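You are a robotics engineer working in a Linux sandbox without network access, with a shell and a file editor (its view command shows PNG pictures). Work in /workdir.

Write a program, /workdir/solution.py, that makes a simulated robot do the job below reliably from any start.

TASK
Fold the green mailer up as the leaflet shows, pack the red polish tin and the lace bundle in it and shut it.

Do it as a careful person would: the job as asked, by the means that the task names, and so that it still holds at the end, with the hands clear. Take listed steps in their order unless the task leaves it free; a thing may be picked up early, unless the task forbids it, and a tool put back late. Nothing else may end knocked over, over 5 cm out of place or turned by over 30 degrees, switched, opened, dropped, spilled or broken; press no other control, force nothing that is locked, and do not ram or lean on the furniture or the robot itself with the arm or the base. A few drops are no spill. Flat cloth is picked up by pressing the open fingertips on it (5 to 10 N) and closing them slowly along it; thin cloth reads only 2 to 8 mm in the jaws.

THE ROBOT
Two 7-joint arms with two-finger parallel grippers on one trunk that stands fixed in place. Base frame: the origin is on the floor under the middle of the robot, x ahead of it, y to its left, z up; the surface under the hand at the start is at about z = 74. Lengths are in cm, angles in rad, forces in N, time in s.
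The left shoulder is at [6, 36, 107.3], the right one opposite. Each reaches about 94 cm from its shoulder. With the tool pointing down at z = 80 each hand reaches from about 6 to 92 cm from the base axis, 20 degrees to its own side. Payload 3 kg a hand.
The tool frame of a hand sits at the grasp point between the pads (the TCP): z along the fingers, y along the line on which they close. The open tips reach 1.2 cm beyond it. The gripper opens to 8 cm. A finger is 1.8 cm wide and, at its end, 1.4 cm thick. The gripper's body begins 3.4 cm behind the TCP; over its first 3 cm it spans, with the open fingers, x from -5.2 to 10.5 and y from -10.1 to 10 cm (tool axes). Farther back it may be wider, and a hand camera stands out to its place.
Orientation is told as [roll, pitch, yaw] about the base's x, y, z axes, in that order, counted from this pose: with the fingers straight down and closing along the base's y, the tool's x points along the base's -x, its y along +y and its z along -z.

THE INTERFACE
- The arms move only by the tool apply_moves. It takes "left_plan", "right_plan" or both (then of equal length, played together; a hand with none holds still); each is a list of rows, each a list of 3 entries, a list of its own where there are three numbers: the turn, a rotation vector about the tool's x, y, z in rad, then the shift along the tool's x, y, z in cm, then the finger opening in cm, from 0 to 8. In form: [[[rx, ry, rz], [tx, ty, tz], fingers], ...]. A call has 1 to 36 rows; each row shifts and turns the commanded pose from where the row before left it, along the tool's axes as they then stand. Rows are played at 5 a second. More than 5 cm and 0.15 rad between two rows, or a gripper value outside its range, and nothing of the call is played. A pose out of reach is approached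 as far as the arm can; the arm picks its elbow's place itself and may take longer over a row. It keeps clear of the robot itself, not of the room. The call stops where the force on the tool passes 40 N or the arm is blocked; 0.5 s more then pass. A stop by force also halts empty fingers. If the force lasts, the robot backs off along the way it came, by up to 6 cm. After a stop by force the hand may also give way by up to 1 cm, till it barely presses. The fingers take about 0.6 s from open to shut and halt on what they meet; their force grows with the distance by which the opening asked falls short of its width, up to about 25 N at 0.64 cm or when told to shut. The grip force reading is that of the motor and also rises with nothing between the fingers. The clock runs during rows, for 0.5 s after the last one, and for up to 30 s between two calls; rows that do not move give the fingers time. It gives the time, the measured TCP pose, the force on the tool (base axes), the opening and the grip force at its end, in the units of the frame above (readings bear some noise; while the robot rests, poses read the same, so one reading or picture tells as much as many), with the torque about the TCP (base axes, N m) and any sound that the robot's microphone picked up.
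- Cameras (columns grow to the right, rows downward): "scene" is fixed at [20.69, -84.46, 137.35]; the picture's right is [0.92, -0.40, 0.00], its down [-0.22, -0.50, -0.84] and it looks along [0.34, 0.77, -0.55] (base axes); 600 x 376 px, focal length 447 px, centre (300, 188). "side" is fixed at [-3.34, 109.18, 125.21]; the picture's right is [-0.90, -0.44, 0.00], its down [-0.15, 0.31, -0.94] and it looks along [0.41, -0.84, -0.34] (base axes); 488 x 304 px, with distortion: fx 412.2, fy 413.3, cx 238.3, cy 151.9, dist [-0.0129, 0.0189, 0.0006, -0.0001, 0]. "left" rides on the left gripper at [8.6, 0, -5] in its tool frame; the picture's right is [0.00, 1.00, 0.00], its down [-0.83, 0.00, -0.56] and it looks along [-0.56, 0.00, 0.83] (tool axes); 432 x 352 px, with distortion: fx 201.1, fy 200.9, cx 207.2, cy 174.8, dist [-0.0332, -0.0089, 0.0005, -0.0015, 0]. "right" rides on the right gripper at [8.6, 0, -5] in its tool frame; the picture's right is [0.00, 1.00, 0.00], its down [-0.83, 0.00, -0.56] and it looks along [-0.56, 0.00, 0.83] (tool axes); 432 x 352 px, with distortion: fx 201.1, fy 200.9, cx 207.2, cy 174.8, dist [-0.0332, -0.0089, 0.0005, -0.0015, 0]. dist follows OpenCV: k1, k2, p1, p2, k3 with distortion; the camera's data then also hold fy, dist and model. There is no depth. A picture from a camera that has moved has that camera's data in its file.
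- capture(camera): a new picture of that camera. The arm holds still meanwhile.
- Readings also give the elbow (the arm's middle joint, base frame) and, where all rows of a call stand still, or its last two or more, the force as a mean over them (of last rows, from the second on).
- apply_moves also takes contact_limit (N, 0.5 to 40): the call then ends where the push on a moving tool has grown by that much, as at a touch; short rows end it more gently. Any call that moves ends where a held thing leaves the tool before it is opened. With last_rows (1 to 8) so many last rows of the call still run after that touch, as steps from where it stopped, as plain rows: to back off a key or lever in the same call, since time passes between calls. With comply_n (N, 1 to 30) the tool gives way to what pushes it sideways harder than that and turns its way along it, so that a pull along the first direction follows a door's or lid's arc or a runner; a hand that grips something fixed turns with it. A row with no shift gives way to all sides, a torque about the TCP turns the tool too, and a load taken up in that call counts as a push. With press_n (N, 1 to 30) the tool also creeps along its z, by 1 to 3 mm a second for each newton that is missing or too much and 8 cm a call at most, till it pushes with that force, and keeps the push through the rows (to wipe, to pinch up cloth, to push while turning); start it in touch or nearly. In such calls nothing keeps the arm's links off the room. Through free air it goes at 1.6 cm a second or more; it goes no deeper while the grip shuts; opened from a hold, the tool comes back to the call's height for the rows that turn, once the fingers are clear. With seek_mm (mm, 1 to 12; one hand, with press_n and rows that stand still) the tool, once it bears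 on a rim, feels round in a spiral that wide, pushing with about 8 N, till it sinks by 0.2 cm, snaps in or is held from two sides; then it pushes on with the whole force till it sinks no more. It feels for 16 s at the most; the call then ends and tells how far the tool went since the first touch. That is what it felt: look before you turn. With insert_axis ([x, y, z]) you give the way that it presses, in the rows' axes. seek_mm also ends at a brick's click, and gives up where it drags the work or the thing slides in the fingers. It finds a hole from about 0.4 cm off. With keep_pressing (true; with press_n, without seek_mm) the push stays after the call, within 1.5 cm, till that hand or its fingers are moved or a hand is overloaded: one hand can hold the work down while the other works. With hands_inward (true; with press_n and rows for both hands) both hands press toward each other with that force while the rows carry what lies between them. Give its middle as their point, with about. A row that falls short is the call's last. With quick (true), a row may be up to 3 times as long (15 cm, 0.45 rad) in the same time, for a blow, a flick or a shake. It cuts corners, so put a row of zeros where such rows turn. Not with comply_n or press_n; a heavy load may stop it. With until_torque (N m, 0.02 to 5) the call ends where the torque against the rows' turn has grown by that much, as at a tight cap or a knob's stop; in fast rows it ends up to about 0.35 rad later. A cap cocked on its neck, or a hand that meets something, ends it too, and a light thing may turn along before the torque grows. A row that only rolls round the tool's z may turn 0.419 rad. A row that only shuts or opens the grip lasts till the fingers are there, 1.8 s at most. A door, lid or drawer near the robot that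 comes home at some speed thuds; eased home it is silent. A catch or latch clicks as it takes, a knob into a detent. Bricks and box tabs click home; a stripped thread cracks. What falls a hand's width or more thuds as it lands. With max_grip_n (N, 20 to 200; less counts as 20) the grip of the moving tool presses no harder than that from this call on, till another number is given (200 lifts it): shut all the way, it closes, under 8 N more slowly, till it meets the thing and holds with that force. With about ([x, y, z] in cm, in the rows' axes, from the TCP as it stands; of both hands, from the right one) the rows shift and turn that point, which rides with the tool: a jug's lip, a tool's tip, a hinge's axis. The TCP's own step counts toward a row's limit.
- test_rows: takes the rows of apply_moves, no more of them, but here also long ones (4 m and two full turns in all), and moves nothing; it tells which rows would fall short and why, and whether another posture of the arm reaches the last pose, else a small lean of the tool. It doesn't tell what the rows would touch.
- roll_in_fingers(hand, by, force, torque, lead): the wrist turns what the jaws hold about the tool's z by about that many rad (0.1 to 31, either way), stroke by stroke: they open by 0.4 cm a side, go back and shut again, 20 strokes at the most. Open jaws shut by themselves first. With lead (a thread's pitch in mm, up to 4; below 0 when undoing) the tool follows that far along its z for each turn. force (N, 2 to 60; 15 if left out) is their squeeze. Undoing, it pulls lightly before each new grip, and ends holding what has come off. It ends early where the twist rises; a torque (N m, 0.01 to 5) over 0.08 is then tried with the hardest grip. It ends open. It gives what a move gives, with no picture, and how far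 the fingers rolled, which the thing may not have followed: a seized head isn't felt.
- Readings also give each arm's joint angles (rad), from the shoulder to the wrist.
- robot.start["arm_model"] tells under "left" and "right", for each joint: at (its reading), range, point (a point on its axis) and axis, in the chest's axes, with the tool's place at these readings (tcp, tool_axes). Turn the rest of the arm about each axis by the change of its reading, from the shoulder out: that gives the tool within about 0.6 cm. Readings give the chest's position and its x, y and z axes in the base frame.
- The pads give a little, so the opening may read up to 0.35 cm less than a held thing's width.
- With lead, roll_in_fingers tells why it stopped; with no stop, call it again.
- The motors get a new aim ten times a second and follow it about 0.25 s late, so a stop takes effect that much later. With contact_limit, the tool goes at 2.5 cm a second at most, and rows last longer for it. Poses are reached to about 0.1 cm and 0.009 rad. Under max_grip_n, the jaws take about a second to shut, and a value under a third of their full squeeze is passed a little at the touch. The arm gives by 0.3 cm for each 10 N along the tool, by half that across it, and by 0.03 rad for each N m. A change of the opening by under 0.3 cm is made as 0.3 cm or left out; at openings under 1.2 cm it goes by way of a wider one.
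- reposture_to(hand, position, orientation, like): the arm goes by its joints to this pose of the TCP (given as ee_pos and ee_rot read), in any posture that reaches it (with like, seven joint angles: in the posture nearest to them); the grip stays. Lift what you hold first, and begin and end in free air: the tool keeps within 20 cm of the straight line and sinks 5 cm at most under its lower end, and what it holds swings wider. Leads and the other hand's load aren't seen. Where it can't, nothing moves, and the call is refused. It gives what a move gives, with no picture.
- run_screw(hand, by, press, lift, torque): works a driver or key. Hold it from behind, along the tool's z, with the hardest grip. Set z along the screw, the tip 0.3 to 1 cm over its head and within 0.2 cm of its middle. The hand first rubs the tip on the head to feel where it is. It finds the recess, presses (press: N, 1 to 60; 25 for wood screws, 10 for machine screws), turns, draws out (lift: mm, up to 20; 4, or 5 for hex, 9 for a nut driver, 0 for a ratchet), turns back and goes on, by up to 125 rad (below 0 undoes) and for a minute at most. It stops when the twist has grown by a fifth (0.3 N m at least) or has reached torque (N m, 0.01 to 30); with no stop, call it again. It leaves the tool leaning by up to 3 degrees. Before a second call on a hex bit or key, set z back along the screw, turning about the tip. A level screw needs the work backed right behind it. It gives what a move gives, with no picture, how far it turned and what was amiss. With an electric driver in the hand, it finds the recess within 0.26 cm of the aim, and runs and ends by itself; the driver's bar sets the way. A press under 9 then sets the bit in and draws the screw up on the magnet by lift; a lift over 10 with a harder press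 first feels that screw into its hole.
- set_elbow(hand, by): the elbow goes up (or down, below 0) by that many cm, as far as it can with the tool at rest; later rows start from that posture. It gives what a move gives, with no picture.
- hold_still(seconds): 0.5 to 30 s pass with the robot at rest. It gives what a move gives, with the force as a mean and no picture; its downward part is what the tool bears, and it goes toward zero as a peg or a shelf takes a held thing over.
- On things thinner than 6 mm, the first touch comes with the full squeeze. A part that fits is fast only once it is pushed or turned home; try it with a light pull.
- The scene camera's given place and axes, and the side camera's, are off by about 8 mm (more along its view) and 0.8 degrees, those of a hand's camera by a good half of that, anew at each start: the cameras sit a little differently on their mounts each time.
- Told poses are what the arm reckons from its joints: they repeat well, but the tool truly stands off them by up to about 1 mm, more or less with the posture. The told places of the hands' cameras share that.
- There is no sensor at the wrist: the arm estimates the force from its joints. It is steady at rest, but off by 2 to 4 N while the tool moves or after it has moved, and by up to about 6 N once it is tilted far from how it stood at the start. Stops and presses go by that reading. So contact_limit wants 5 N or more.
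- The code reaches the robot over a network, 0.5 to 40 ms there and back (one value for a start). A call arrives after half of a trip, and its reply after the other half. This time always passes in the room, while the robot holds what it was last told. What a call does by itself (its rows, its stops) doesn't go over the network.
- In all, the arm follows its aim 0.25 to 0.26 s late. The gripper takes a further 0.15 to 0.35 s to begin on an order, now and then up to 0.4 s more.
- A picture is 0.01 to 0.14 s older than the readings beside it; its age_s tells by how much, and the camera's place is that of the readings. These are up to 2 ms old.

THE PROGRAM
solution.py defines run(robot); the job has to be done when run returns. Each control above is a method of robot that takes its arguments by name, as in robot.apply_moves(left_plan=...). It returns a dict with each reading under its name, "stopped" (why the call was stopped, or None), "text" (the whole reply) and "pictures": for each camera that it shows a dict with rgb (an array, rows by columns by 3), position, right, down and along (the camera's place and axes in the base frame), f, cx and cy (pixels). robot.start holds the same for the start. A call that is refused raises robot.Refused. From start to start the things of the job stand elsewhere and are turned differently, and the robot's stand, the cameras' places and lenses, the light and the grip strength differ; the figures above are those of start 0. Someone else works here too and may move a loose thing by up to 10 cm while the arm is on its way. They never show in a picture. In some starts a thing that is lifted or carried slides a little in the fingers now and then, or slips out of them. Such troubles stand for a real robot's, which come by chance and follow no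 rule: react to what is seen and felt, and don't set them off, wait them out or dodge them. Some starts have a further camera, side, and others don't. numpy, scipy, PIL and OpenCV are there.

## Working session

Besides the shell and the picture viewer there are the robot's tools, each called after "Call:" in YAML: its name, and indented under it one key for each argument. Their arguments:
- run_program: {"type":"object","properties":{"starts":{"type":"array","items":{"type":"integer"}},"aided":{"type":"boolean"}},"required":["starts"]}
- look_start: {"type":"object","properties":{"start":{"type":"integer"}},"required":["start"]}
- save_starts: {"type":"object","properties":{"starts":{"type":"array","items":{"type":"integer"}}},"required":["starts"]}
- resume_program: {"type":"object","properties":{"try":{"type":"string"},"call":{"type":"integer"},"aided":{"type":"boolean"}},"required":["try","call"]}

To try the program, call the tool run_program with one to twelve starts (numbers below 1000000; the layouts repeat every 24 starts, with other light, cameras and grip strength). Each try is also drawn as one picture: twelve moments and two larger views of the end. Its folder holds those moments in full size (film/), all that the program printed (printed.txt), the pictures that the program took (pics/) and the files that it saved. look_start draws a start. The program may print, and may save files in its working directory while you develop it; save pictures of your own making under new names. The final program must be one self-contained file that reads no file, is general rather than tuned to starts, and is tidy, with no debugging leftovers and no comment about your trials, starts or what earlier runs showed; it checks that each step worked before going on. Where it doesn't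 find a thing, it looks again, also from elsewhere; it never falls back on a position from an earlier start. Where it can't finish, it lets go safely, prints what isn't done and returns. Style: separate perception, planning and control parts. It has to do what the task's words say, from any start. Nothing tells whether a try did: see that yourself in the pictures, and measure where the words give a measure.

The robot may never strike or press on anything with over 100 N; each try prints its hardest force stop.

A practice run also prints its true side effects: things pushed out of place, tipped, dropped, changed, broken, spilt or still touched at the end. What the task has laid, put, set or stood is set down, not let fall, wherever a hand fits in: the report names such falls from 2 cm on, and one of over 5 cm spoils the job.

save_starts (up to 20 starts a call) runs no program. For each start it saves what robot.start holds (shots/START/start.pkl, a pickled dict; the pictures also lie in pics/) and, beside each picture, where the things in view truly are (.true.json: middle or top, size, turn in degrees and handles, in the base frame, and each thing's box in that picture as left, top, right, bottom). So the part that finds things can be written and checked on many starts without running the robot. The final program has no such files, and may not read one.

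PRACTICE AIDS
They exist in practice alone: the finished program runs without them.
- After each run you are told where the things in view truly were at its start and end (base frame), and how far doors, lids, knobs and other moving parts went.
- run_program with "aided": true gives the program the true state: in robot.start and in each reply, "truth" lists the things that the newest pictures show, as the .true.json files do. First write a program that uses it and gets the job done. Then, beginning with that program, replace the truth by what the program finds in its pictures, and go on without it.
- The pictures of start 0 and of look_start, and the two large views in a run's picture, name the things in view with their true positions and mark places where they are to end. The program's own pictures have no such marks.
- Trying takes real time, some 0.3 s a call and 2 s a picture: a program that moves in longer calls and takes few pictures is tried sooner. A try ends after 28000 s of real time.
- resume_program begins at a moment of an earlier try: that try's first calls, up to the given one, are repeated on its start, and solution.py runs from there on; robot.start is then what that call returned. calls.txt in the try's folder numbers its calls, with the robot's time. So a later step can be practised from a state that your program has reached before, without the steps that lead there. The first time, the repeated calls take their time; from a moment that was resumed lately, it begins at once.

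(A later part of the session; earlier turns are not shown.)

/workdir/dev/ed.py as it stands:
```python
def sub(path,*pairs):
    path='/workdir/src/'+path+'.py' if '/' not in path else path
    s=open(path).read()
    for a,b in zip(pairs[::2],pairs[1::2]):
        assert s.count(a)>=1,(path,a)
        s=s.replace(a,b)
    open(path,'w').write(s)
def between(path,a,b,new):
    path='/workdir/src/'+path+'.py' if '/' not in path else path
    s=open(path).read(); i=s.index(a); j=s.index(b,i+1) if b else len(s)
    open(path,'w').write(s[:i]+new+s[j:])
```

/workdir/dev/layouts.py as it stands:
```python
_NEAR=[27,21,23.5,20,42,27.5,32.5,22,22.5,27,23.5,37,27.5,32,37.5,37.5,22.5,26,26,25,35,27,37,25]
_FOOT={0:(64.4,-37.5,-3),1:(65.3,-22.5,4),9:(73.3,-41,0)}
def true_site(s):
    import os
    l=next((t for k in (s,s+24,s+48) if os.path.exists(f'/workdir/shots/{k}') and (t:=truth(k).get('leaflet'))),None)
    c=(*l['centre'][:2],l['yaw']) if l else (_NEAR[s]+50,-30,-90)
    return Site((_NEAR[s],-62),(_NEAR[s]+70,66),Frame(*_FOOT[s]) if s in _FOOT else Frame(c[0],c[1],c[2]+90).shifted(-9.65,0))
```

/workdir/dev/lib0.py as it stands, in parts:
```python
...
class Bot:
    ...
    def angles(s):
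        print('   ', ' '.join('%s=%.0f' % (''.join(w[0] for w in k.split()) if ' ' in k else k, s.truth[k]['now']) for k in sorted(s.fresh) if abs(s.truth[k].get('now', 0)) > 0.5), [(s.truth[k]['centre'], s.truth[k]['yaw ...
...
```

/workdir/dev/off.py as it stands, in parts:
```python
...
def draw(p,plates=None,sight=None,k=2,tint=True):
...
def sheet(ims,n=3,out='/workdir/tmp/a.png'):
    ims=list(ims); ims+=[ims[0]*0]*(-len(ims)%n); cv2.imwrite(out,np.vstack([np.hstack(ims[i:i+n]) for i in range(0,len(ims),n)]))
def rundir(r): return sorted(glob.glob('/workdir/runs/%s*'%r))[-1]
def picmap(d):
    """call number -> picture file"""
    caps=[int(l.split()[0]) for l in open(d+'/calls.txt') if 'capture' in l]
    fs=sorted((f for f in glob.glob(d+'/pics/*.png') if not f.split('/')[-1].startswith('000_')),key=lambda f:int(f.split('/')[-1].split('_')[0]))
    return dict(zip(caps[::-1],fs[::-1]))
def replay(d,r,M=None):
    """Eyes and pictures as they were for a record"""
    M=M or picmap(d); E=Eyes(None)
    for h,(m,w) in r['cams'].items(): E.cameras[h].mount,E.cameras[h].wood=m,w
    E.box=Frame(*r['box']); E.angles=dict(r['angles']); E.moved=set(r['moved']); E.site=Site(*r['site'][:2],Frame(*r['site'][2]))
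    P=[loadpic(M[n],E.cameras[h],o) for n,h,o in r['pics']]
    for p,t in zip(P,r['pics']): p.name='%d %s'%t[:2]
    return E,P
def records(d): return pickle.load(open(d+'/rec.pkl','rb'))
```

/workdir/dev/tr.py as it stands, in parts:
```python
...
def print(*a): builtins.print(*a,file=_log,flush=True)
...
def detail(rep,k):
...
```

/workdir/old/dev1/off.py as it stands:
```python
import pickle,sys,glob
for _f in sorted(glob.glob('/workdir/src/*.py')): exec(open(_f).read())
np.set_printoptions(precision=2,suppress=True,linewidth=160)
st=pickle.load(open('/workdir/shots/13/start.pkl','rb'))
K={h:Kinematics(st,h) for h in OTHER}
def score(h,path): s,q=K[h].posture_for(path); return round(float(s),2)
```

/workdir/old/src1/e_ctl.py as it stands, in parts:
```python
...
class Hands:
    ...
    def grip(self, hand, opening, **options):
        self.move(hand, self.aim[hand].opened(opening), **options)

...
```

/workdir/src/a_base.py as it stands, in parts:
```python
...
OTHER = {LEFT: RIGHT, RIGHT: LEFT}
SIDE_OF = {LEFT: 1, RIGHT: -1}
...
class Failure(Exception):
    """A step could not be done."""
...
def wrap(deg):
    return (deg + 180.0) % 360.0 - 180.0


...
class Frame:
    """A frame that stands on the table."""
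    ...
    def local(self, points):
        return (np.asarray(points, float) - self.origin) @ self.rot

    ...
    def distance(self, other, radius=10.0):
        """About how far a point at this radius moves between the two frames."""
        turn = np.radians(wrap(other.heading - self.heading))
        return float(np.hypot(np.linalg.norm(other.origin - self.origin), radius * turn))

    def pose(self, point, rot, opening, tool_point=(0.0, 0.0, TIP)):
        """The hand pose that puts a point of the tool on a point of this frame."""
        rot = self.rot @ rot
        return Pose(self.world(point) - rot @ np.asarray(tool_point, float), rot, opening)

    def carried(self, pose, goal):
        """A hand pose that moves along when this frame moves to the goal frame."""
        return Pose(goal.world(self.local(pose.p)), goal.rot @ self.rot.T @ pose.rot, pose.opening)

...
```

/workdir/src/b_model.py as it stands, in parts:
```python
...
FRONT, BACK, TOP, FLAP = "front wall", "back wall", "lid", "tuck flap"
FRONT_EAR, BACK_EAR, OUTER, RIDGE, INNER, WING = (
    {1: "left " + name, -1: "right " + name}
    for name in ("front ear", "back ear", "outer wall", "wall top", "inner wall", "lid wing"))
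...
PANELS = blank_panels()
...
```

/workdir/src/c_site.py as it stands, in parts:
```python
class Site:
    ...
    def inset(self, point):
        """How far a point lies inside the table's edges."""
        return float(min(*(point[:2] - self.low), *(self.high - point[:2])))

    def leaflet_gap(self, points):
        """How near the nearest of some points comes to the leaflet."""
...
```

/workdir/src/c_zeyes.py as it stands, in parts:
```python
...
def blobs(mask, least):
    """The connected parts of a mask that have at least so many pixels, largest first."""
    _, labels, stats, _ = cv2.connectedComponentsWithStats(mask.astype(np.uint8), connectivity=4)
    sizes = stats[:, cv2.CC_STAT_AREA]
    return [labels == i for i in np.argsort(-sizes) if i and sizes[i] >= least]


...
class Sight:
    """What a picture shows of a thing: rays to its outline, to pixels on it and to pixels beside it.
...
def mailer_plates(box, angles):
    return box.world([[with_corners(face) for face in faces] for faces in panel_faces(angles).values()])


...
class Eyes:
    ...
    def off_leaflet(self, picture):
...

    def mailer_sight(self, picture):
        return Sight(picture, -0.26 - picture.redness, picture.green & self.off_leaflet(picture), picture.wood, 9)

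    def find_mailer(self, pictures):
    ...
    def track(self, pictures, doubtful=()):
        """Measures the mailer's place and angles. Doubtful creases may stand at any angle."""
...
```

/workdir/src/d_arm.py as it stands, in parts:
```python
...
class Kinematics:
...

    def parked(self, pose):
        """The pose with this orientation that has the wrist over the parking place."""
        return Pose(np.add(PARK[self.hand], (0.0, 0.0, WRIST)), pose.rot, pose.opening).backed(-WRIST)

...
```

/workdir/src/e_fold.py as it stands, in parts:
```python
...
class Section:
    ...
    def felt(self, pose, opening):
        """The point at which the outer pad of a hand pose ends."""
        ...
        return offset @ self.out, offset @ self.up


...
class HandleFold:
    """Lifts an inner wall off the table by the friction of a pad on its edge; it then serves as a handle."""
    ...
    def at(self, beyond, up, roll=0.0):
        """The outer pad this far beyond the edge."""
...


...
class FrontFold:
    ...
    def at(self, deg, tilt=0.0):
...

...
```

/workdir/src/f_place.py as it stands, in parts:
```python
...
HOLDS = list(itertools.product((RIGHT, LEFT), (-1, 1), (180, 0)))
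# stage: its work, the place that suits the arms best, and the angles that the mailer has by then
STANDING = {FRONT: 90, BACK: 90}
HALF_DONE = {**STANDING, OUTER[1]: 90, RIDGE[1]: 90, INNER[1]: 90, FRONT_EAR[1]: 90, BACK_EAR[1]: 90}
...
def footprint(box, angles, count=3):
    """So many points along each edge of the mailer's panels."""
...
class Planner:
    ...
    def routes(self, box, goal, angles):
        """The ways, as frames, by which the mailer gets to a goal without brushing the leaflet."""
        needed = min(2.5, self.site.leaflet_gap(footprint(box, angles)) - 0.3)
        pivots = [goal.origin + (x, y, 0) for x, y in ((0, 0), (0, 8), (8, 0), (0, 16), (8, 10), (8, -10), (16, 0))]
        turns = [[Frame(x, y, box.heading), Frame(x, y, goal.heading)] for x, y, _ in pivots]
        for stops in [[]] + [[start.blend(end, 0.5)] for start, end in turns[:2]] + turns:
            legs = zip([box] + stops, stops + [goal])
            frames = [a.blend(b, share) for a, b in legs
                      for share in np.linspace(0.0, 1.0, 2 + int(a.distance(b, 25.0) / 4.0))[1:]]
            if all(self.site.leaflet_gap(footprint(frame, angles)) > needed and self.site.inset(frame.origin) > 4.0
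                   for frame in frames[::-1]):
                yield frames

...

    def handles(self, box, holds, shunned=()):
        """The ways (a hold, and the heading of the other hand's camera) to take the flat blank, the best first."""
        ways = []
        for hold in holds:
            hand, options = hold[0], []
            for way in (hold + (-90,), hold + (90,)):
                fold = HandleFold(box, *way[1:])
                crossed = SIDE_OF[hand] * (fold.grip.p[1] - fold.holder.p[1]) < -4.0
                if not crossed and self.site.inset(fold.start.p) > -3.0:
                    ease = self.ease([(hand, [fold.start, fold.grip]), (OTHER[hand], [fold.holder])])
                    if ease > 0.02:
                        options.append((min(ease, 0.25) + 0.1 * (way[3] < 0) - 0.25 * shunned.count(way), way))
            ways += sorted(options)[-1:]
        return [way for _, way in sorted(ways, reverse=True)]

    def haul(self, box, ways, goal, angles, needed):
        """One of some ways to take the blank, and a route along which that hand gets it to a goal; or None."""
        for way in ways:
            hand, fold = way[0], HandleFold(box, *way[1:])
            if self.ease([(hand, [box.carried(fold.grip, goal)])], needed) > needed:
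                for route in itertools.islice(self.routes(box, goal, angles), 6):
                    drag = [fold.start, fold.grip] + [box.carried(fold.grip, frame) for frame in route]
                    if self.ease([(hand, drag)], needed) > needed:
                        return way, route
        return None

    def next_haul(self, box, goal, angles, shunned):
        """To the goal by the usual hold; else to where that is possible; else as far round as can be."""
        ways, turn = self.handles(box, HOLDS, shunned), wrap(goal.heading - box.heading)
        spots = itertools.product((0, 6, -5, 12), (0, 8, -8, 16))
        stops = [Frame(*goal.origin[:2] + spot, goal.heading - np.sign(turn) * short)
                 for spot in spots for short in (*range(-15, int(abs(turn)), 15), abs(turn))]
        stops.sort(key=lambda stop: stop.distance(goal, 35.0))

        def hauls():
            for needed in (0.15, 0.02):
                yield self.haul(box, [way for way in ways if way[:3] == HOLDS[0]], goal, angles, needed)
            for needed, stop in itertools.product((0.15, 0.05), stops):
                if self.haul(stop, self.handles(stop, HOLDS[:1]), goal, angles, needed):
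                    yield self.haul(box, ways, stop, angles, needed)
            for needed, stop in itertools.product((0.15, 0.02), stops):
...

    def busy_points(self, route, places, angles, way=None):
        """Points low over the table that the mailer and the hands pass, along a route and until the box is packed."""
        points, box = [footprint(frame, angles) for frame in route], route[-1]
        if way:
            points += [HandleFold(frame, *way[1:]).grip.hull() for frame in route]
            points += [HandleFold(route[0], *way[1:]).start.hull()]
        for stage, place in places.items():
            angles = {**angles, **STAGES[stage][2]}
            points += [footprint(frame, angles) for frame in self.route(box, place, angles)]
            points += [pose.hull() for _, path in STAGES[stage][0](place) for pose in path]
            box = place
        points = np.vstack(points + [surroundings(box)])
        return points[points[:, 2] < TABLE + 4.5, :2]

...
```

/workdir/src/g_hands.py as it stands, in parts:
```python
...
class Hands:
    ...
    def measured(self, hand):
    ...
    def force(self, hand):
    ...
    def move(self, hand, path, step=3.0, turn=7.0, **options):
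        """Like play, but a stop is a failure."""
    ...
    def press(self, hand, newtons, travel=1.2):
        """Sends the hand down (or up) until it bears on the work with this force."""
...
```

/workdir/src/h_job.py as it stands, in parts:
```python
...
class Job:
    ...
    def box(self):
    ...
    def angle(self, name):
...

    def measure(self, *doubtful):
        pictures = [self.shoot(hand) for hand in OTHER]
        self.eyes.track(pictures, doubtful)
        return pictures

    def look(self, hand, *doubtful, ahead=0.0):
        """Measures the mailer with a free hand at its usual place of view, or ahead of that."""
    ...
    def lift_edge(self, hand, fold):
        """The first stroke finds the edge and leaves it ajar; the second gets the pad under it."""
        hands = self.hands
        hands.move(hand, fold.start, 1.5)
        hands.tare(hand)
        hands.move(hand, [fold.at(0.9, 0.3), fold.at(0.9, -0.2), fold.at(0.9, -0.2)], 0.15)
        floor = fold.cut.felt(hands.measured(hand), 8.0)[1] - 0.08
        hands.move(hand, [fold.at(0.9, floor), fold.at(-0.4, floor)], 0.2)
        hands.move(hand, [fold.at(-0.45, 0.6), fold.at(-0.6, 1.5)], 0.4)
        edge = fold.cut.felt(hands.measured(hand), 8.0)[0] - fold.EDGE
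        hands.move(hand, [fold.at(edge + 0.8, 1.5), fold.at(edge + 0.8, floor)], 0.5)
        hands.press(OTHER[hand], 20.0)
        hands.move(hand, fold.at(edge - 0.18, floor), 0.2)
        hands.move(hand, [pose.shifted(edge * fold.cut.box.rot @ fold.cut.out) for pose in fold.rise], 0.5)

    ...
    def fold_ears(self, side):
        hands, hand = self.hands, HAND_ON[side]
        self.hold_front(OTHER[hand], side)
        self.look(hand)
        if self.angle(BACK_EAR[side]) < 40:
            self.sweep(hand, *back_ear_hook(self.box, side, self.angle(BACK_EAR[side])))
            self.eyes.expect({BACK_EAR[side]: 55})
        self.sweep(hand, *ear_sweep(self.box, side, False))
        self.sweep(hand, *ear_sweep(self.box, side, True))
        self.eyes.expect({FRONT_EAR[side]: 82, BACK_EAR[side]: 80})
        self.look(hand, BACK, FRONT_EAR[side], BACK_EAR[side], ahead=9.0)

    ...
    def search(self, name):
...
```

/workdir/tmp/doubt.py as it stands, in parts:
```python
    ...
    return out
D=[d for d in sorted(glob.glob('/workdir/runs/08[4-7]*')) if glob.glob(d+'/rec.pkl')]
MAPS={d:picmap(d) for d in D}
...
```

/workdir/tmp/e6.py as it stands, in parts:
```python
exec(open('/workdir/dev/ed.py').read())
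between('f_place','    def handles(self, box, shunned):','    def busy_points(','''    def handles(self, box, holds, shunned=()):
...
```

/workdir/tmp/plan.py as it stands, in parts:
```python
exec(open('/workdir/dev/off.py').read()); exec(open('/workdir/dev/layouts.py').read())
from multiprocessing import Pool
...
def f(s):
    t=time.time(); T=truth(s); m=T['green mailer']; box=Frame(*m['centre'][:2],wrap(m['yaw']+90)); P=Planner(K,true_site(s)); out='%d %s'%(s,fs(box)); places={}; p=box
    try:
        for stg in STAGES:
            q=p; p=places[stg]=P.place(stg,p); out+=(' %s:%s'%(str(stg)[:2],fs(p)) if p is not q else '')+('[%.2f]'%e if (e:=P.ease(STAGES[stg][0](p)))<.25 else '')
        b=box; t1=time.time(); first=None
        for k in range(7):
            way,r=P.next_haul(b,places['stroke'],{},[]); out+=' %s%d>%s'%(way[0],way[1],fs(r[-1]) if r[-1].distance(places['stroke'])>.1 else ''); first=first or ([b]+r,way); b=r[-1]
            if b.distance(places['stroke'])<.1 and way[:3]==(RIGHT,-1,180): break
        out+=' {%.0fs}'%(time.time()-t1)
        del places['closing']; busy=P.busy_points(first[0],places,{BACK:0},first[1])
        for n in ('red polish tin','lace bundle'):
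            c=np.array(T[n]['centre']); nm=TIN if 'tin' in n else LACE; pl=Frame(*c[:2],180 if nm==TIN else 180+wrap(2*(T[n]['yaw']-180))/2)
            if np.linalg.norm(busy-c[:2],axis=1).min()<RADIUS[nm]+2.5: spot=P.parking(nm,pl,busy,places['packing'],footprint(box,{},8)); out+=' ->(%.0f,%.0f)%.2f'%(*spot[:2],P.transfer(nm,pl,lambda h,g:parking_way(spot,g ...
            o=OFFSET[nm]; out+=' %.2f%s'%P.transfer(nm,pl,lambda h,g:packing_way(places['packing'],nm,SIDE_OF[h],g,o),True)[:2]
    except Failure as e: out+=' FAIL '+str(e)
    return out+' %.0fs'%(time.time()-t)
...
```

```bash
cd /workdir && sed -n '3,4p' runs/089_start25/log.txt | cut -c1-250; sed -n '/^== 51/,/^== 131/p' runs/089_start35/log.txt | cut -c1-420; grep '  site' runs/089_start35/log.txt;  awk '$1>=98 && $1<=115' runs/089_start35/detail.txt | cut -c1-170
```

```text
  site [ 22.5 -59.5] [92. 75.] (65.5,-22.5,4) (42.0,7.0,32) (36.0,1.0,22) (42.0,7.0,32) (53.0,8.0,2) (50.0,8.0,-8) (53.0,8.0,2) (47.0,-4.0,-13)
== 51 break the back crease t66 peak3
  site [ 37.  -64.5] [101.   74.5] (77.0,-21.2,-6) (48.0,7.0,32) (48.0,7.0,22) (48.0,7.0,37) (53.0,8.0,2) (53.0,8.0,7) (53.0,8.0,7) (50.0,8.0,-3)
98 press:1353/bear_on L*(0.0,3.3,1.6)F[-3 -4 13]/5.57 R(0.2,-19.0,14.2)F[0 1 1]/8.00  box0.1,0.7,-0  
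101 lift_edge:1620/take_handle L(0.1,3.3,1.6)F[-2 -4 13]/5.57 R*(0.1,-19.7,2.2)F[0 2 2]/8.00  box0.1,0.7,-1  
102 lift_edge:1622/take_handle L(0.1,3.3,1.6)F[-2 -4 13]/5.57 R*(0.1,-19.7,1.4)F[4 0 8]/7.98  box0.1,0.7,-1  
103 lift_edge:1624/take_handle L(0.1,3.3,1.6)F[-2 -4 13]/5.57 R*(0.0,-18.6,1.4)F[ 0 -5  3]/8.00  box0.1,0.7,-1  
104 lift_edge:1625/take_handle L(0.1,3.3,1.6)F[-3 -4 13]/5.57 R*(0.1,-18.2,2.8)F[ 0 -1 -1]/8.00  box0.1,0.7,-1  
105 lift_edge:1627/take_handle L(0.1,3.3,1.6)F[-2 -4 13]/5.57 R*(0.1,-19.0,1.5)F[ 1 -1  3]/8.00  box0.1,0.7,-1  
106 press:1353/lift_edge L*(0.1,3.3,1.6)F[-3 -6 18]/5.57 R(0.1,-19.0,1.5)F[ 1 -1  3]/7.98  box0.1,0.7,-1  
107 lift_edge:1629/take_handle L(0.1,3.3,1.6)F[-4 -6 18]/5.57 R*(0.1,-18.2,1.4)F[ 0 -7  4]/8.00  box0.1,0.7,-1  
108 lift_edge:1630/take_handle L(0.1,3.4,1.6)F[-1 -2 17]/5.57 R*(0.2,-17.4,6.1)F[1 0 0]/8.00  box0.2,0.9,-1  
109 take_handle:1610/hold_handle L(0.1,3.4,1.6)F[-1 -2 16]/5.57 R*(0.1,-18.6,4.4)F[ 1 -1 -1]/2.00  box0.2,0.9,-1  
110 pinch:1340/take_handle L(0.1,3.4,1.6)F[-1 -2 16]/5.57 R*(0.1,-19.2,4.2)F[1 0 1]/0.00  box0.2,0.9,-1  
111 release:1531/let_go L(0.1,3.4,1.6)F[-1 -1 16]/5.57 R*(0.2,-21.8,7.8)F[1 0 0]/2.99  box0.2,0.9,-1  
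112 rise:1373/park L(0.1,3.4,1.6)F[-1 -1 16]/5.57  box0.2,0.9,-1  
113 park:1381/release L(0.1,3.4,1.6)F[-1 -2 15]/5.57  box0.2,0.9,-1  
114 release:1531/let_go L*(0.1,4.4,5.1)F[1 0 0]/6.28  box0.2,0.9,-1  
115 rise:1373/park  box0.2,0.9,-1  
```

```bash
cd /workdir && sed -n '/^== 52/,/^== 131/p' runs/089_start35/log.txt | cut -c1-420; echo; sed -n '/^== 51/,/^== 106/p' runs/089_start45/log.txt | cut -c1-200; awk '$1>=84 && $1<=101' runs/089_start45/detail.txt | cut -c1-170
```

```text
== 52 break the back crease t64 peak3
  59 see 0.12,-0.06,-0.1 w0.01  |  | (62.7,10.0,-95) 
  91 see -0.03,-0.66,0.2 w0.04  |  | (62.7,10.0,-95)  L[-2  1  2]/5.57 R[0 1 1]/8.00
  94 see -0.11,-0.66,0.4 w0.04  |  | (62.7,10.0,-95)  L[-2  1  2]/5.57 R[0 1 1]/8.00
  100 see -0.14,-0.68,0.6 w0.03  |  | (62.7,10.0,-95)  L[-3 -4 13]/5.57 R[0 1 1]/8.00
Trying to break the back crease: the right hand does not hold the right inner wall.
== 116 break the back crease t207 peak20
  121 see 0.08,-0.07,-0.1 w0.01  |  | (62.9,9.9,-95) 
   ! 128 right hand out of reach, approached as far as the arm can
     at [ 43.27  10.84 103.57] z [ 0.04 -0.01 -1.  ] x [-0.09 -1.    0.  ] goal [ 43.14  11.59 103.24] q [-0.31  0.8   1.51  1.89 -0.88  1.31 -0.03] other [ 69.11   9.29 103.19] row 12 (row 12: the arm would meet the other arm; short by 0.9 cm and 0.0 rad)
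     T right hand would fall short: row 1 (row 1: the arm would meet the other arm; short by 0.3 cm and 0.0 rad; no clear posture reaches the last pose from here; it does with the tool turned by [-0.017, -0.262, 0.0] rad about the base axes)
Trying to break the back crease: the right hand was stopped: right hand out of reach, approached as far as the arm can.
== 131 break the back crease t262 peak4

== 51 break the back crease t65 peak3
  56 see 0.12,-0.00,0.1 w0.00  |  | (55.3,9.7,153) 
  84 see -0.09,0.00,0.4 w0.01  |  | (55.3,9.7,153)  L[ 0  1 -2]/7.97 R[-1  0  0]/5.59
  90 see -0.09,-0.02,0.4 w0.00  |  | (55.3,9.7,153)  L[ 0  1 -2]/7.97 R[ 0  6 15]/5.59
Trying to break the back crease: the left hand does not hold the right inner wall.
== 106 break the back crease t188 peak21
85 bear_on:1548/take_handle L(0.1,-19.8,14.5)F[ 0  1 -2]/7.97 R*(-0.0,3.3,2.5)F[-1 -1  1]/5.59  box0.1,-0.0,-0  
86 bear_on:1550/take_handle L(0.1,-19.8,14.5)F[ 0  1 -2]/7.97 R*(-0.1,3.3,1.7)F[-1  1  0]/5.59  box0.1,-0.0,-0  
87 press:1353/bear_on L(0.1,-19.8,14.5)F[ 0  1 -2]/7.97 R*(-0.1,3.3,1.7)F[0 4 8]/5.59  box0.1,-0.0,-0  
88 press:1353/bear_on L(0.1,-19.8,14.5)F[ 0  1 -2]/7.97 R*(-0.1,3.3,1.7)F[ 0  6 15]/5.59  box0.1,-0.0,-0  
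91 lift_edge:1620/take_handle L*(-0.2,-19.8,2.5)F[ 1  1 -1]/7.97 R(-0.1,3.4,1.7)F[ 0  6 15]/5.59  box0.1,0.0,-0  
92 lift_edge:1622/take_handle L*(-0.1,-19.8,1.4)F[1 1 4]/7.94 R(-0.1,3.4,1.7)F[ 0  5 14]/5.59  box0.1,0.0,-0  
93 lift_edge:1624/take_handle L*(-0.1,-18.9,1.6)F[-1 -9  0]/7.99 R(-0.1,3.4,1.7)F[ 0  6 15]/5.59  box0.1,0.0,-0  
94 lift_edge:1625/take_handle L*(-0.1,-18.3,3.0)F[0 0 0]/7.97 R(-0.1,3.4,1.7)F[ 0  5 14]/5.59  box0.1,0.0,-0  
95 lift_edge:1627/take_handle L*(-0.1,-19.1,1.6)F[2 1 1]/7.97 R(-0.1,3.4,1.7)F[ 0  6 14]/5.59  box0.1,0.0,-0  
96 press:1353/lift_edge L(-0.1,-19.1,1.6)F[2 0 2]/7.97 R*(-0.1,3.4,1.7)F[ 0  7 18]/5.59  box0.1,0.0,-0  
97 lift_edge:1629/take_handle L*(-0.1,-18.9,1.6)F[  0 -13   2]/7.99 R(-0.1,3.4,1.7)F[ 0  8 19]/5.59  box0.1,0.0,-0  
98 lift_edge:1630/take_handle L*(-0.1,-17.6,6.4)F[ 1  0 -1]/7.97 R(-0.1,3.4,1.7)F[ 1  9 19]/5.59  box0.1,0.1,-0  
99 take_handle:1610/hold_handle L*(-0.1,-18.7,4.6)F[1 0 1]/2.02 R(-0.1,3.4,1.7)F[ 1  8 19]/5.59  box0.1,0.1,-0  
100 pinch:1340/take_handle L*(-0.1,-19.3,4.4)F[0 1 0]/0.00 R(-0.1,3.4,1.7)F[ 0  8 19]/5.59  box0.1,0.1,-0  
101 release:1531/let_go L*(-0.1,-21.8,8.1)F[ 1  0 -1]/3.00 R(-0.1,3.4,1.7)F[ 0  8 19]/5.59  box0.1,0.1,-0  
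```

```bash
cd /workdir && cat > tmp/lifts.py <<'E'
import glob,re,sys
for d in sorted(glob.glob('/workdir/runs/%s*'%sys.argv[1])):
    L=open(d+'/detail.txt').read().split('\n'); cur=[]
    for l in L:
        if ' lift_edge:' in l or (cur and ' pinch:' in l):
            m=re.search(r'([LR])\*\(([^)]*)\)F\[([^\]]*)\]/([\d.]+)',l)
            if not m: continue
            p=[float(x) for x in m.group(2).split(',')]; F=[int(x) for x in m.group(3).split()]
            if 'pinch' in l:
                print(d[-8:],l.split()[0],m.group(1),' '.join(cur[1:7]),'OK' if float(m.group(4))>.15 else 'FAIL'); cur=[]
            else: cur.append('%.1f,%.1f[%d,%d]'%(abs(p[1]),p[2],abs(F[1]),F[2]))
E
python3 tmp/lifts.py '08[79]' | cut -c1-150
cat > tmp/v.py <<'E'
exec(open('/workdir/dev/off.py').read())
d=rundir('089_start35'); R=records(d); r=[r for r in R if r['kind']=='track' and r['pics'][0][0]>=89][0]
E,P=replay(d,r); E.track(P); pl=mailer_plates(E.box,E.angles)
sheet([draw(p,pl,E.mailer_sight(p),k=1.5 and 2) for p in P],2); print({h:c.mount for h,c in E.cameras.items()}); print([ (p[0],p[1]) for p in [r for r in R if r['kind']=='cal'][0]['pics']])
E
OMP_NUM_THREADS=1 python3 tmp/v.py
```

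```text
_start11 108 R 19.9,1.5[2,6] 18.6,1.4[3,1] 18.3,2.9[2,-3] 19.2,1.5[1,2] 18.5,1.5[5,0] 17.7,6.3[3,-2] OK
_start16 123 R 19.7,1.4[1,5] 18.7,1.4[10,1] 18.4,2.9[10,0] 19.1,1.5[0,2] 18.6,1.4[15,2] 17.6,6.3[4,1] OK
_start21 100 L 19.6,1.5[2,4] 18.7,1.5[9,-2] 18.5,3.0[7,-2] 19.1,1.5[2,0] 18.7,1.5[11,-2] 17.5,6.4[2,-1] OK
7_start4 111 R 19.7,1.5[0,4] 18.8,1.5[6,-1] 18.5,3.0[6,1] 19.3,1.5[0,0] 18.7,1.6[6,0] 17.8,6.5[2,-1] OK
7_start7 103 R 19.7,1.4[1,7] 18.7,1.4[9,5] 18.4,2.8[7,0] 19.2,1.5[1,3] 18.5,1.4[10,4] 17.6,6.3[3,0] OK
_start25 103 R 19.9,1.4[1,8] 18.8,1.4[10,4] 18.6,2.8[9,0] 19.5,1.5[0,2] 18.7,1.4[6,4] 18.0,6.3[4,1] OK
_start26 124 R 19.6,1.4[1,5] 18.8,1.5[11,-1] 18.5,2.9[8,-2] 19.2,1.5[1,0] 18.6,1.4[11,-2] 17.7,6.4[3,-3] OK
_start27 108 R 19.8,1.4[0,4] 18.8,1.4[13,3] 18.5,2.8[7,-1] 19.4,1.4[1,3] 18.7,1.4[11,3] 17.8,6.4[3,-1] OK
_start29 119 L 19.9,1.4[1,8] 18.8,1.4[7,2] 18.6,2.8[6,-2] 19.6,1.4[0,3] 18.8,1.4[7,2] 18.1,6.2[4,-2] OK
_start29 156 R 20.0,1.4[2,6] 18.9,1.4[7,1] 18.8,2.9[7,1] 19.8,1.5[1,1] 18.9,1.4[4,2] 18.2,6.4[2,3] OK
_start30 131 R 19.6,1.5[1,3] 18.6,1.5[6,1] 18.4,2.9[5,-2] 19.1,1.5[1,-1] 18.5,1.4[10,0] 17.6,6.5[2,0] OK
_start32 126 R 19.8,1.4[0,3] 18.7,1.4[11,0] 18.5,2.9[9,0] 19.3,1.5[1,-2] 18.6,1.4[9,2] 17.8,6.4[6,-3] OK
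_start34 124 R 19.7,1.4[0,6] 18.8,1.4[14,0] 18.5,2.9[10,0] 19.1,1.5[0,2] 18.7,1.4[14,1] 17.7,6.4[2,-3] OK
_start35 110 R 19.7,1.4[0,8] 18.6,1.4[5,3] 18.2,2.8[1,-1] 19.0,1.5[1,3] 18.2,1.4[7,4] 17.4,6.1[0,0] FAIL
_start36 122 L 19.8,1.4[0,4] 18.6,1.4[6,2] 18.4,2.9[4,-3] 19.2,1.4[0,0] 18.5,1.4[9,1] 17.8,6.4[4,-4] OK
_start36 166 R 19.7,1.4[1,3] 19.0,1.5[14,1] 18.7,3.0[11,3] 19.5,1.5[1,1] 18.9,1.5[8,0] 18.0,6.5[4,1] OK
9_start4 111 R 19.8,1.4[1,4] 18.8,1.4[5,2] 18.6,2.8[6,2] 19.4,1.5[0,2] 18.7,1.4[6,3] 17.8,6.3[3,0] OK
_start40 122 R 19.7,1.6[1,8] 18.5,1.6[11,2] 18.3,3.0[7,1] 18.9,1.7[1,-1] 18.3,1.6[13,3] 17.4,6.5[3,-1] OK
_start45 100 L 19.8,1.4[1,4] 18.9,1.6[9,0] 18.3,3.0[0,0] 19.1,1.6[1,1] 18.9,1.6[13,2] 17.6,6.4[0,-1] FAIL
_start45 138 L 19.8,1.5[0,1] 18.9,1.6[5,-1] 18.3,3.0[0,0] 19.1,1.6[1,-1] 18.8,1.7[14,1] 18.0,6.1[1,0] OK
{'left': array([ 0.  , -0.01,  0.  ,  0.23,  0.52,  0.77]), 'right': array([ 0.01,  0.  , -0.01,  0.15,  0.37, -0.44])}
[(16, 'left'), (21, 'left'), (25, 'left'), (29, 'left'), (33, 'left'), (37, 'right'), (41, 'right'), (45, 'right'), (49, 'right'), (52, 'right'), (8, 'left'), (12, 'right')]
```

View /workdir/tmp/a.png

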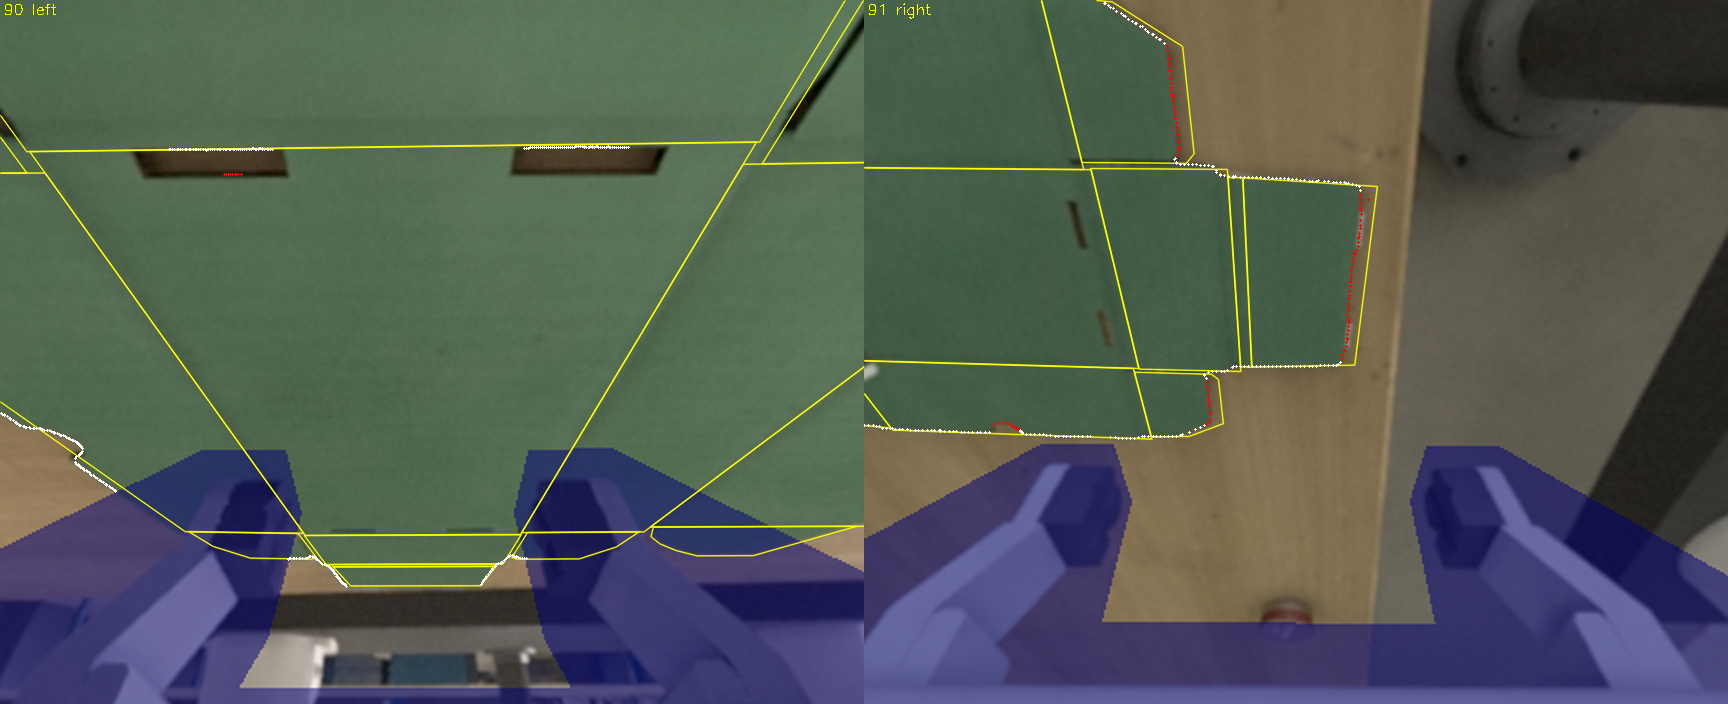

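```bash
cd /workdir && sed -n '/^== 131/,$p' runs/089_start35/log.txt | grep ' at ' | cut -c1-220; for s in 36 26 27 32 45; do grep -h -A1 'out of reach' runs/089_start$s/log.txt | grep ' at ' | sed 's/z \[.*goal/goal/' | cut -c1-210; done; grep -h -E '^(129|130|132|138|140|142) ' runs/089_start36/detail.txt | cut -c1-60;  grep -h -E '^(518) ' runs/089_start26/detail.txt | cut -c1-60; grep -h -E '^(129) ' runs/089_start32/detail.txt | cut -c1-60; sed -n '/^== 485/,/^== 538/p' runs/089_start36/log.txt | cut -c1-150 | head -30
```

```text
     at [ 43.36  10.59 103.17] z [ 0.05 -0.01 -1.  ] x [-0.09 -1.    0.  ] goal [ 43.22  11.6  103.24] q [-0.32  0.8   1.5   1.9  -0.89  1.3  -0.02] other [ 66.19   9.52 103.19] row 12 (row 12: the arm would meet the oth
     at [ 43.43  23.31 104.21] goal [ 43.86  24.   105.88] q [-1.88  0.36  2.01  2.35 -2.85 -0.58  0.43] other [ 47.25 -34.52 112.55] row 7 (row 7: joint 5, 6 at its end (1 is at the shoulder); short by 1.8 cm 
     at [ 43.51  23.37 104.16] goal [ 50.84  34.17 112.91] q [-1.89  0.36  2.01  2.35 -2.85 -0.57  0.43] other [ 47.25 -34.52 112.55] row 1 (row 1: joint 5, 6 at its end (1 is at the shoulder); short by 3.8 cm 
     at [ 43.55  23.5  104.19] goal [ 46.3   27.43 105.9 ] q [-1.88  0.36  2.01  2.35 -2.85 -0.57  0.43] other [ 45. -38. 112.] row 2 (row 2: joint 5, 6 at its end (1 is at the shoulder); short by 2.5 cm and 0.
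     at [ 43.62  23.61 104.19] goal [ 46.36  27.54 105.91] q [-1.88  0.36  2.    2.35 -2.85 -0.57  0.43] other [ 45. -38. 112.] row 2 (row 2: joint 5, 6 at its end (1 is at the shoulder); short by 2.5 cm and 0.
     at [ 43.68  23.58 104.27] goal [ 50.94  34.19 112.94] q [-1.88  0.36  2.    2.35 -2.85 -0.58  0.43] other [ 45. -38. 112.] row 1 (row 1: joint 5, 6 at its end (1 is at the shoulder); short by 3.8 cm and 0.
     at [43.79  9.04 79.33] goal [41.83  9.67 83.28] q [-0.26  1.71  1.48  2.06 -2.11  1.77  2.08] other [ 46.  42. 110.] row 4 (row 4: joint 2, 7 at its end (1 is at the shoulder); short by 1.0 cm and 0.017 ra
     at [43.71  8.96 79.08] goal [41.83  9.67 83.28] q [-0.26  1.71  1.47  2.06 -2.11  1.77  2.08] other [ 46.  42. 110.] row 4 (row 4: joint 2, 7 at its end (1 is at the shoulder); short by 1.0 cm and 0.017 ra
     at [35.95 18.69 84.25] goal [ 38.43  23.48 103.19] q [-1.45  1.2   1.4   2.82 -1.54  0.91 -0.24] other [36.42 -6.27 78.27] row 1 (row 1: the arm would meet the robot's body; short by 2.3 cm and 0.0 rad)
     at [ 51.56 -12.4   98.76] goal [ 51.92 -12.47 105.88] q [ 0.67  1.22  0.85  0.44 -0.86  2.22 -1.71] other [ 46.92 -34.28 112.56] row 5 (row 5: the arm is stretched; short by 3.0 cm and 0.0 rad)
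129 release:1531/let_go L*(0.1,21.8,7.9)F[ 1  0 -2]/6.01 liw
130 rise:1373/park  box0.1,-0.7,0  
132 park:1381/release  box0.1,-0.7,0  
138 rise:1373/fly  box-0.1,-0.2,-0  
140 rise:1373/park  box-0.1,-0.2,-0  
142 park:1381/fly  box-0.1,-0.2,-0  
518 release:1531/let_go R*(-3.8,-9.4,5.3)F[ 0 -1  3]/2.95 rw
129 rise:1373/park L*(0.0,5.7,10.2)F[ 0 -1 -1]/6.27 R(-0.2,-
== 485 pack the tin t837 peak5
  491 see -0.23,0.12,-0.2 w0.00  |  | (53.2,8.0,8) 
  contents (1, -1) 24
  497 tin (40.9,33.4,178) z1.0 err None
  499 tin (40.9,33.4,178) z1.0 err None
  523 tin (40.5,32.8,-175) z12.6 err [ 0.18 -0.02] -0
  526 see -0.19,0.18,0.0 w0.13  |  | (53.2,8.0,8)  L[-1  1 -1]/5.21
  538 see -0.22,0.17,0.4 w0.00  |  | (53.1,8.3,7) 
  contents (2, 1) 51
== 538 fold the tuck flap t903 peak5
```

```bash
cd /workdir && cat > tmp/e.py <<'E'
exec(open('/workdir/dev/ed.py').read())
sub('c_zeyes','''        return Sight(picture, -0.26 - picture.redness, picture.green & self.off_leaflet(picture), picture.wood, 9)
''','''        around = sum(blobs(~picture.green, 2500), np.zeros_like(picture.wood))      # not what shows through its slots
        return Sight(picture, -0.26 - picture.redness, picture.green & self.off_leaflet(picture),
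                     picture.wood & around, 9)
''')
sub('f_place','''STANDING = {FRONT: 90, BACK: 90}''','''STANDING = {FRONT: 90, BACK: 90, BACK_EAR[1]: -30, BACK_EAR[-1]: -30}''',
'''        needed = min(2.5, self.site.leaflet_gap(footprint(box, angles)) - 0.3)
''','''        needed = min(2.8, *(self.site.leaflet_gap(footprint(end, angles)) for end in (box, goal))) - 0.3
''',
'''                crossed = SIDE_OF[hand] * (fold.grip.p[1] - fold.holder.p[1]) < -4.0
                if not crossed and self.site.inset(fold.start.p) > -3.0:
                    ease = self.ease([(hand, [fold.start, fold.grip]), (OTHER[hand], [fold.holder])])
''','''                room = min(self.arms[hand].room_for(fold.holder, fold.start),
                           self.arms[OTHER[hand]].room_for(fold.start, fold.holder))
                if room > 7.0 and self.site.inset(fold.start.p) > -3.0:
                    work = [(hand, [fold.start, fold.grip]), (OTHER[hand], [fold.holder])]
                    ease = min(self.ease(work), (room - 7.0) / 25.0)
''')
sub('d_arm','''    def parked(self, pose):''','''    def room_for(self, other, pose):
        """How far the other hand is to its own side of this arm, which reaches to a pose. Seen from above."""
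        line, offset = (pose.p - self.shoulder)[:2], (other.p - self.shoulder)[:2]
        if offset @ line > line @ line:
            return float(np.linalg.norm(offset - line))
        return SIDE_OF[self.hand] * (line[1] * offset[0] - line[0] * offset[1]) / np.linalg.norm(line)

    def parked(self, pose):''')
between('h_job','''        hands.move(hand, [fold.at(0.9, 0.3)''','''        hands.press(OTHER[hand], 20.0)''','''        hands.move(hand, [fold.at(0.9, 0.3), fold.at(0.9, -0.28), fold.at(0.9, -0.28)], 0.15)
        table = fold.cut.felt(hands.measured(hand), 8.0)[1]
        for floor, push in ((table - 0.08, 0.4), (table - 0.18, 0.5), (table - 0.22, 0.9)):
            hands.move(hand, [fold.at(0.9, floor), fold.at(-push, floor)], 0.2)
            hands.move(hand, [fold.at(-push - 0.05, 0.6), fold.at(-push - 0.2, 1.5)], 0.4)
            edge = fold.cut.felt(hands.measured(hand), 8.0)[0] - fold.EDGE
            caught = edge > -push - 0.08 or abs(self.box.rot[:, 1] @ hands.force(hand)) > 3.0
            hands.move(hand, [fold.at(edge + 0.8, 1.5), fold.at(edge + 0.8 if caught else 0.9, floor)], 0.5)
            if caught:
                break
''')
sub('h_job','fold.at(edge + 0.8, 1.5), fold.at(edge + 0.8 if caught else 0.9, floor)]','fold.at(edge + 0.8 if caught else 0.9, up) for up in (1.5, floor)]')
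E
python3 tmp/e.py; OMP_NUM_THREADS=1 python3 tmp/v.py >/dev/null; cat > tmp/re.py <<'E'
exec(open('/workdir/dev/off.py').read())
from multiprocessing import Pool
def f(a):
    d,i=a; r=records(d)[i]; m=r['T'].get('green mailer')
    if not m or m['tilt']>2: return None
    E,P=replay(d,r,MAPS[d])
    try: E.track(P,r.get('doubtful',()))
    except Failure: return (9,9,9,d[-8:],r['pics'][0][0],'')
    M=Frame(*m['centre'][:2],wrap(m['yaw']+90)); e=M.local(E.box.origin)
    T={k:t['now'] for k,t in r['T'].items() if 'now' in t and k in PANELS}
    bad=' '.join('%s %.0f/%.0f'%(k,E.angles[k],v) for k,v in T.items() if abs(E.angles[k]-v)>(12 if k in (FRONT,BACK,TOP,FLAP,*OUTER.values()) else 45))
    return (e[0],e[1],wrap(E.box.heading-M.heading),d[-8:],r['pics'][0][0],bad)
D=sorted(glob.glob('/workdir/runs/%s*'%sys.argv[1])); MAPS={d:picmap(d) for d in D}
J=[(d,i) for d in D for i,r in enumerate(records(d)) if r['kind']=='track']
with Pool() as Q: R=[r for r in Q.map(f,J,8) if r]
A=np.array([r[:3] for r in R]); print(len(R),np.percentile(abs(A),(50,90,99),axis=0))
for r in R:
    if max(abs(r[0]),abs(r[1]),abs(r[2])/5)>.42 or r[5]: print('%.2f %.2f %.1f'%r[:3],*r[3:])
E
time OMP_NUM_THREADS=1 python3 tmp/re.py 089 | cut -c1-140 | head -50
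```

```text
Traceback (most recent call last):
  File "/workdir/tmp/re.py", line 1, in <module>
    exec(open('/workdir/dev/off.py').read())
  File "<string>", line 1, in <module>
  File "/workdir/tmp/re.py", line 1, in <module>
    exec(open('/workdir/dev/off.py').read())
  File "<string>", line 1, in <module>
AttributeError: module 're' has no attribute 'compile' (consider renaming '/workdir/tmp/re.py' since it has the same name as the standard library module named 're' and prevents importing that standard library module)

real	0m0.028s
user	0m0.020s
sys	0m0.011s
```

```bash
cd /workdir && sed -i "s/runs\/08\[4-7\]\*/runs\/089*/" tmp/doubt.py && OMP_NUM_THREADS=1 python3 tmp/doubt.py | grep -E 'ear|outer|flap|wing'; (OMP_NUM_THREADS=1 timeout 400 python3 -u tmp/plan.py 11 5 9 12 15 17 19 20 21 23 14 > tmp/plan.out 2>&1; sed 's/ st:.*cl:([^)]*)//; s/ ->.*//' tmp/plan.out)
```

```text
Traceback (most recent call last):
  File "/workdir/tmp/plan.py", line 1, in <module>
    exec(open('/workdir/dev/off.py').read()); exec(open('/workdir/dev/layouts.py').read())
  File "<string>", line 1, in <module>
  File "/workdir/tmp/re.py", line 1, in <module>
    exec(open('/workdir/dev/off.py').read())
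  File "<string>", line 1, in <module>
AttributeError: module 're' has no attribute 'compile' (consider renaming '/workdir/tmp/re.py' since it has the same name as the standard library module named 're' and prevents importing that standard library module)Traceback (most recent call last):
  File "/workdir/tmp/doubt.py", line 1, in <module>
    exec(open('/workdir/dev/off.py').read())
  File "<string>", line 1, in <module>
    import re
  File "/workdir/tmp/re.py", line 1, in <module>
    exec(open('/workdir/dev/off.py').read())
  File "<string>", line 1, in <module>
    magic_check = re.compile('([*?[])')
AttributeError: module 're' has no attribute 'compile' (consider renaming '/workdir/tmp/re.py' since it has the same name as the standard library module named 're' and prevents importing that standard library module)
```

```bash
cd /workdir && mv tmp/re.py tmp/retrack.py && rm -rf tmp/__pycache__ && export OMP_NUM_THREADS=1 && time python3 tmp/retrack.py 089 | cut -c1-140 | head -50; python3 tmp/doubt.py | grep -E 'ear|outer|flap|wing'
```

```text
422 [[0.09 0.09 0.23]
 [0.25 0.22 0.74]
 [0.45 0.4  1.65]]
0.64 -0.19 1.1 _start26 302 
0.50 0.01 1.3 _start27 208 
0.46 -0.08 1.7 _start27 236 
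0.47 -0.04 1.8 _start27 242 
0.52 -0.04 1.6 _start27 311 
0.36 -0.05 2.4 _start32 261 
-0.25 -0.54 -1.0 _start40 537 
-0.34 -0.60 -1.5 _start40 551 
-0.37 -0.44 0.4 _start45 167 
front ear true 45 20 c0 [0.006, 0.012, 0.118] far-c0 [-0.005, -0.002, 0.0, 0.0] other-c0 [-0.004, 0.001, 0.002, 0.007]
lid wing true -50 3 c0 [0.009, 0.01, 0.01] far-c0 [0.079, 0.083, 0.099, 0.102] other-c0 [0.08, 0.084, 0.101, 0.103]
lid wing true 45 10 c0 [0.008, 0.01, 0.03] far-c0 [-0.006, -0.002, 0.0, 0.001] other-c0 [0.003, 0.008, 0.011, 0.012]
tuck flap true -50 10 c0 [0.007, 0.009, 0.021] far-c0 [0.018, 0.024, 0.066, 0.15] other-c0 [0.027, 0.036, 0.079, 0.16]
tuck flap true 45 10 c0 [0.008, 0.01, 0.025] far-c0 [0.001, 0.004, 0.012, 0.028] other-c0 [0.017, 0.018, 0.035, 0.047]
real	1m25.660s
user	2m47.299s
sys	0m1.386s
```

```bash
cd /workdir && (OMP_NUM_THREADS=1 timeout 500 python3 -u tmp/plan.py 11 5 9 12 15 17 19 20 21 23 14 > tmp/plan.out 2>&1; sed 's/ st:.*cl:([^)]*)//; s/ ->.*//' tmp/plan.out)
```

```text
11 (63,10,-95) R-1>(54,7,-28) R-1> {78s}
5 (41,-3,-26) L1>(51,7,17) R-1> {3s}
9 (57,-2,-71) R-1>(51,7,32) R-1> {2s}
12 (41,-6,-33) L1>(51,-1,32) R-1> {2s}
15 (61,-3,42) L1>(54,-1,32) R-1> {3s}
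17 (58,5,66) L1>(51,-1,32) R-1> {16s}
19 (45,-11,121) L-1>(40,7,32) R-1> {1s}
20 (52,-9,119) L-1>(40,7,32) R-1> {39s}
21 (55,10,153)[0.22] L-1> R-1> {1s}
23 (45,2,115) L-1>(40,7,32) R-1> {2s}
14 (52,14,-18) R-1> R-1> {1s}
```

```bash
cd /workdir && cat > tmp/e.py <<'E'
exec(open('/workdir/dev/ed.py').read())
between('f_place','    def handles(','    def busy_points(','''    def handles(self, box, holds, shunned=()):
        """The ways (a hold, and the heading of the other hand's camera) to take the flat blank, with their merit."""
        ways = []
        for hold in holds:
            hand, options = hold[0], []
            for way in (hold + (-90,), hold + (90,)):
                fold = HandleFold(box, *way[1:])
                room = min(self.arms[hand].room_for(fold.holder, fold.start),
                           self.arms[OTHER[hand]].room_for(fold.start, fold.holder))
                if room > 7.0 and self.site.inset(fold.start.p) > -3.0:
                    work = [(hand, [fold.start, fold.grip]), (OTHER[hand], [fold.holder])]
                    ease = min(self.ease(work), (room - 7.0) / 25.0, self.GOOD)
                    options.append((ease * (1.0 if way[3] < 0 else 0.8) - 0.12 * shunned.count(way), way))
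            ways += sorted(options)[-1:]
        return sorted(ways, reverse=True)

    def haul(self, box, ways, goal, angles, needed):
        """One of some ways to take the blank, and a route along which that hand gets it to a goal; or None."""
        for merit, way in ways:
            hand, fold = way[0], HandleFold(box, *way[1:])
            if merit > needed and self.ease([(hand, [box.carried(fold.grip, goal)])], needed) > needed:
                for route in itertools.islice(self.routes(box, goal, angles), 6):
                    drag = [fold.start, fold.grip] + [box.carried(fold.grip, frame) for frame in route]
                    if self.ease([(hand, drag)], needed) > needed:
                        return way, route
        return None

    def next_haul(self, box, goal, angles, shunned):
        """To the goal by the usual hold; else to where that is possible; else as far round as can be."""
        turn = wrap(goal.heading - box.heading)
        stops = [Frame(*goal.origin[:2] + spot, goal.heading - np.sign(turn) * short)
                 for spot in itertools.product((0, 6, -5, 12), (0, 8, -8, 16))
                 for short in (*range(-15, int(abs(turn)), 15), abs(turn))]
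        stops.sort(key=lambda stop: stop.distance(goal, 35.0))

        def hauls(ways):
            for needed in (0.15, 0.02):
                yield self.haul(box, [way for way in ways if way[1][:3] == HOLDS[0]], goal, angles, needed)
            for needed, stop in itertools.product((0.15, 0.05), stops):
                if self.haul(stop, self.handles(stop, HOLDS[:1]), goal, angles, needed):
                    yield self.haul(box, ways, stop, angles, needed)
            for needed, stop in itertools.product((0.15, 0.02), stops):
                if stop.distance(box) > 4.0:
                    yield self.haul(box, ways, stop, angles, needed)

        for failed in [shunned] + [()] * bool(shunned):
            for haul in filter(None, hauls(self.handles(box, HOLDS, failed))):
                return haul
        raise Failure("neither hand can take the blank")

''')
sub('h_job','''        self.look(hand)
        if self.angle(BACK_EAR[side]) < 40:''','''        self.look(hand, FRONT_EAR[side], ahead=9.0)
        if self.angle(BACK_EAR[side]) < 40:''')
sub('/workdir/tmp/plan.py',"out+=' %s%d>%s'%(way[0],way[1],","out+=' %s%d/%d/%d>%s'%(*way,")
E
python3 tmp/e.py; (OMP_NUM_THREADS=1 timeout 560 python3 -u tmp/plan.py 11 5 9 12 15 17 19 20 23 14 22 6 7 4 > tmp/plan.out 2>&1; sed 's/ st:.*cl:([^)]*)//; s/ ->.*//' tmp/plan.out)
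```

```text
11 (63,10,-95) R-1/0/90>(43,15,-13) R-1/180/-90> {60s}
5 (41,-3,-26) L1/0/-90>(51,7,17) R-1/180/-90> {4s}
9 (57,-2,-71) R-1/0/-90>(51,7,32) R-1/180/-90> {3s}
12 (41,-6,-33) L1/0/-90>(51,-1,32) R-1/180/-90> {3s}
15 (61,-3,42) L1/0/-90>(54,-1,32) R-1/180/-90> {3s}
17 (58,5,66) L1/0/-90>(51,-1,32) R-1/180/-90> {15s}
19 (45,-11,121) L-1/0/-90>(40,7,32) R-1/180/-90> {1s}
20 (52,-9,119) L-1/0/-90>(40,7,32) R-1/180/-90> {13s}
23 (45,2,115) L-1/0/-90>(40,7,32) R-1/180/-90> {1s}
14 (52,14,-18) R-1/0/-90> R-1/180/-90> {1s}
22 (54,1,7) R-1/180/-90> {0s}
6 (60,6,-17) R-1/180/-90> {1s}
7 (51,-6,-16) R-1/180/-90> {1s}
4 (59,7,21) st:(54,7,42) fr:(54,7,22) ba:(54,7,47) 1:(53,8,2) -1:(56,8,2) R-1/180/-90> {1s} 0.54L
```

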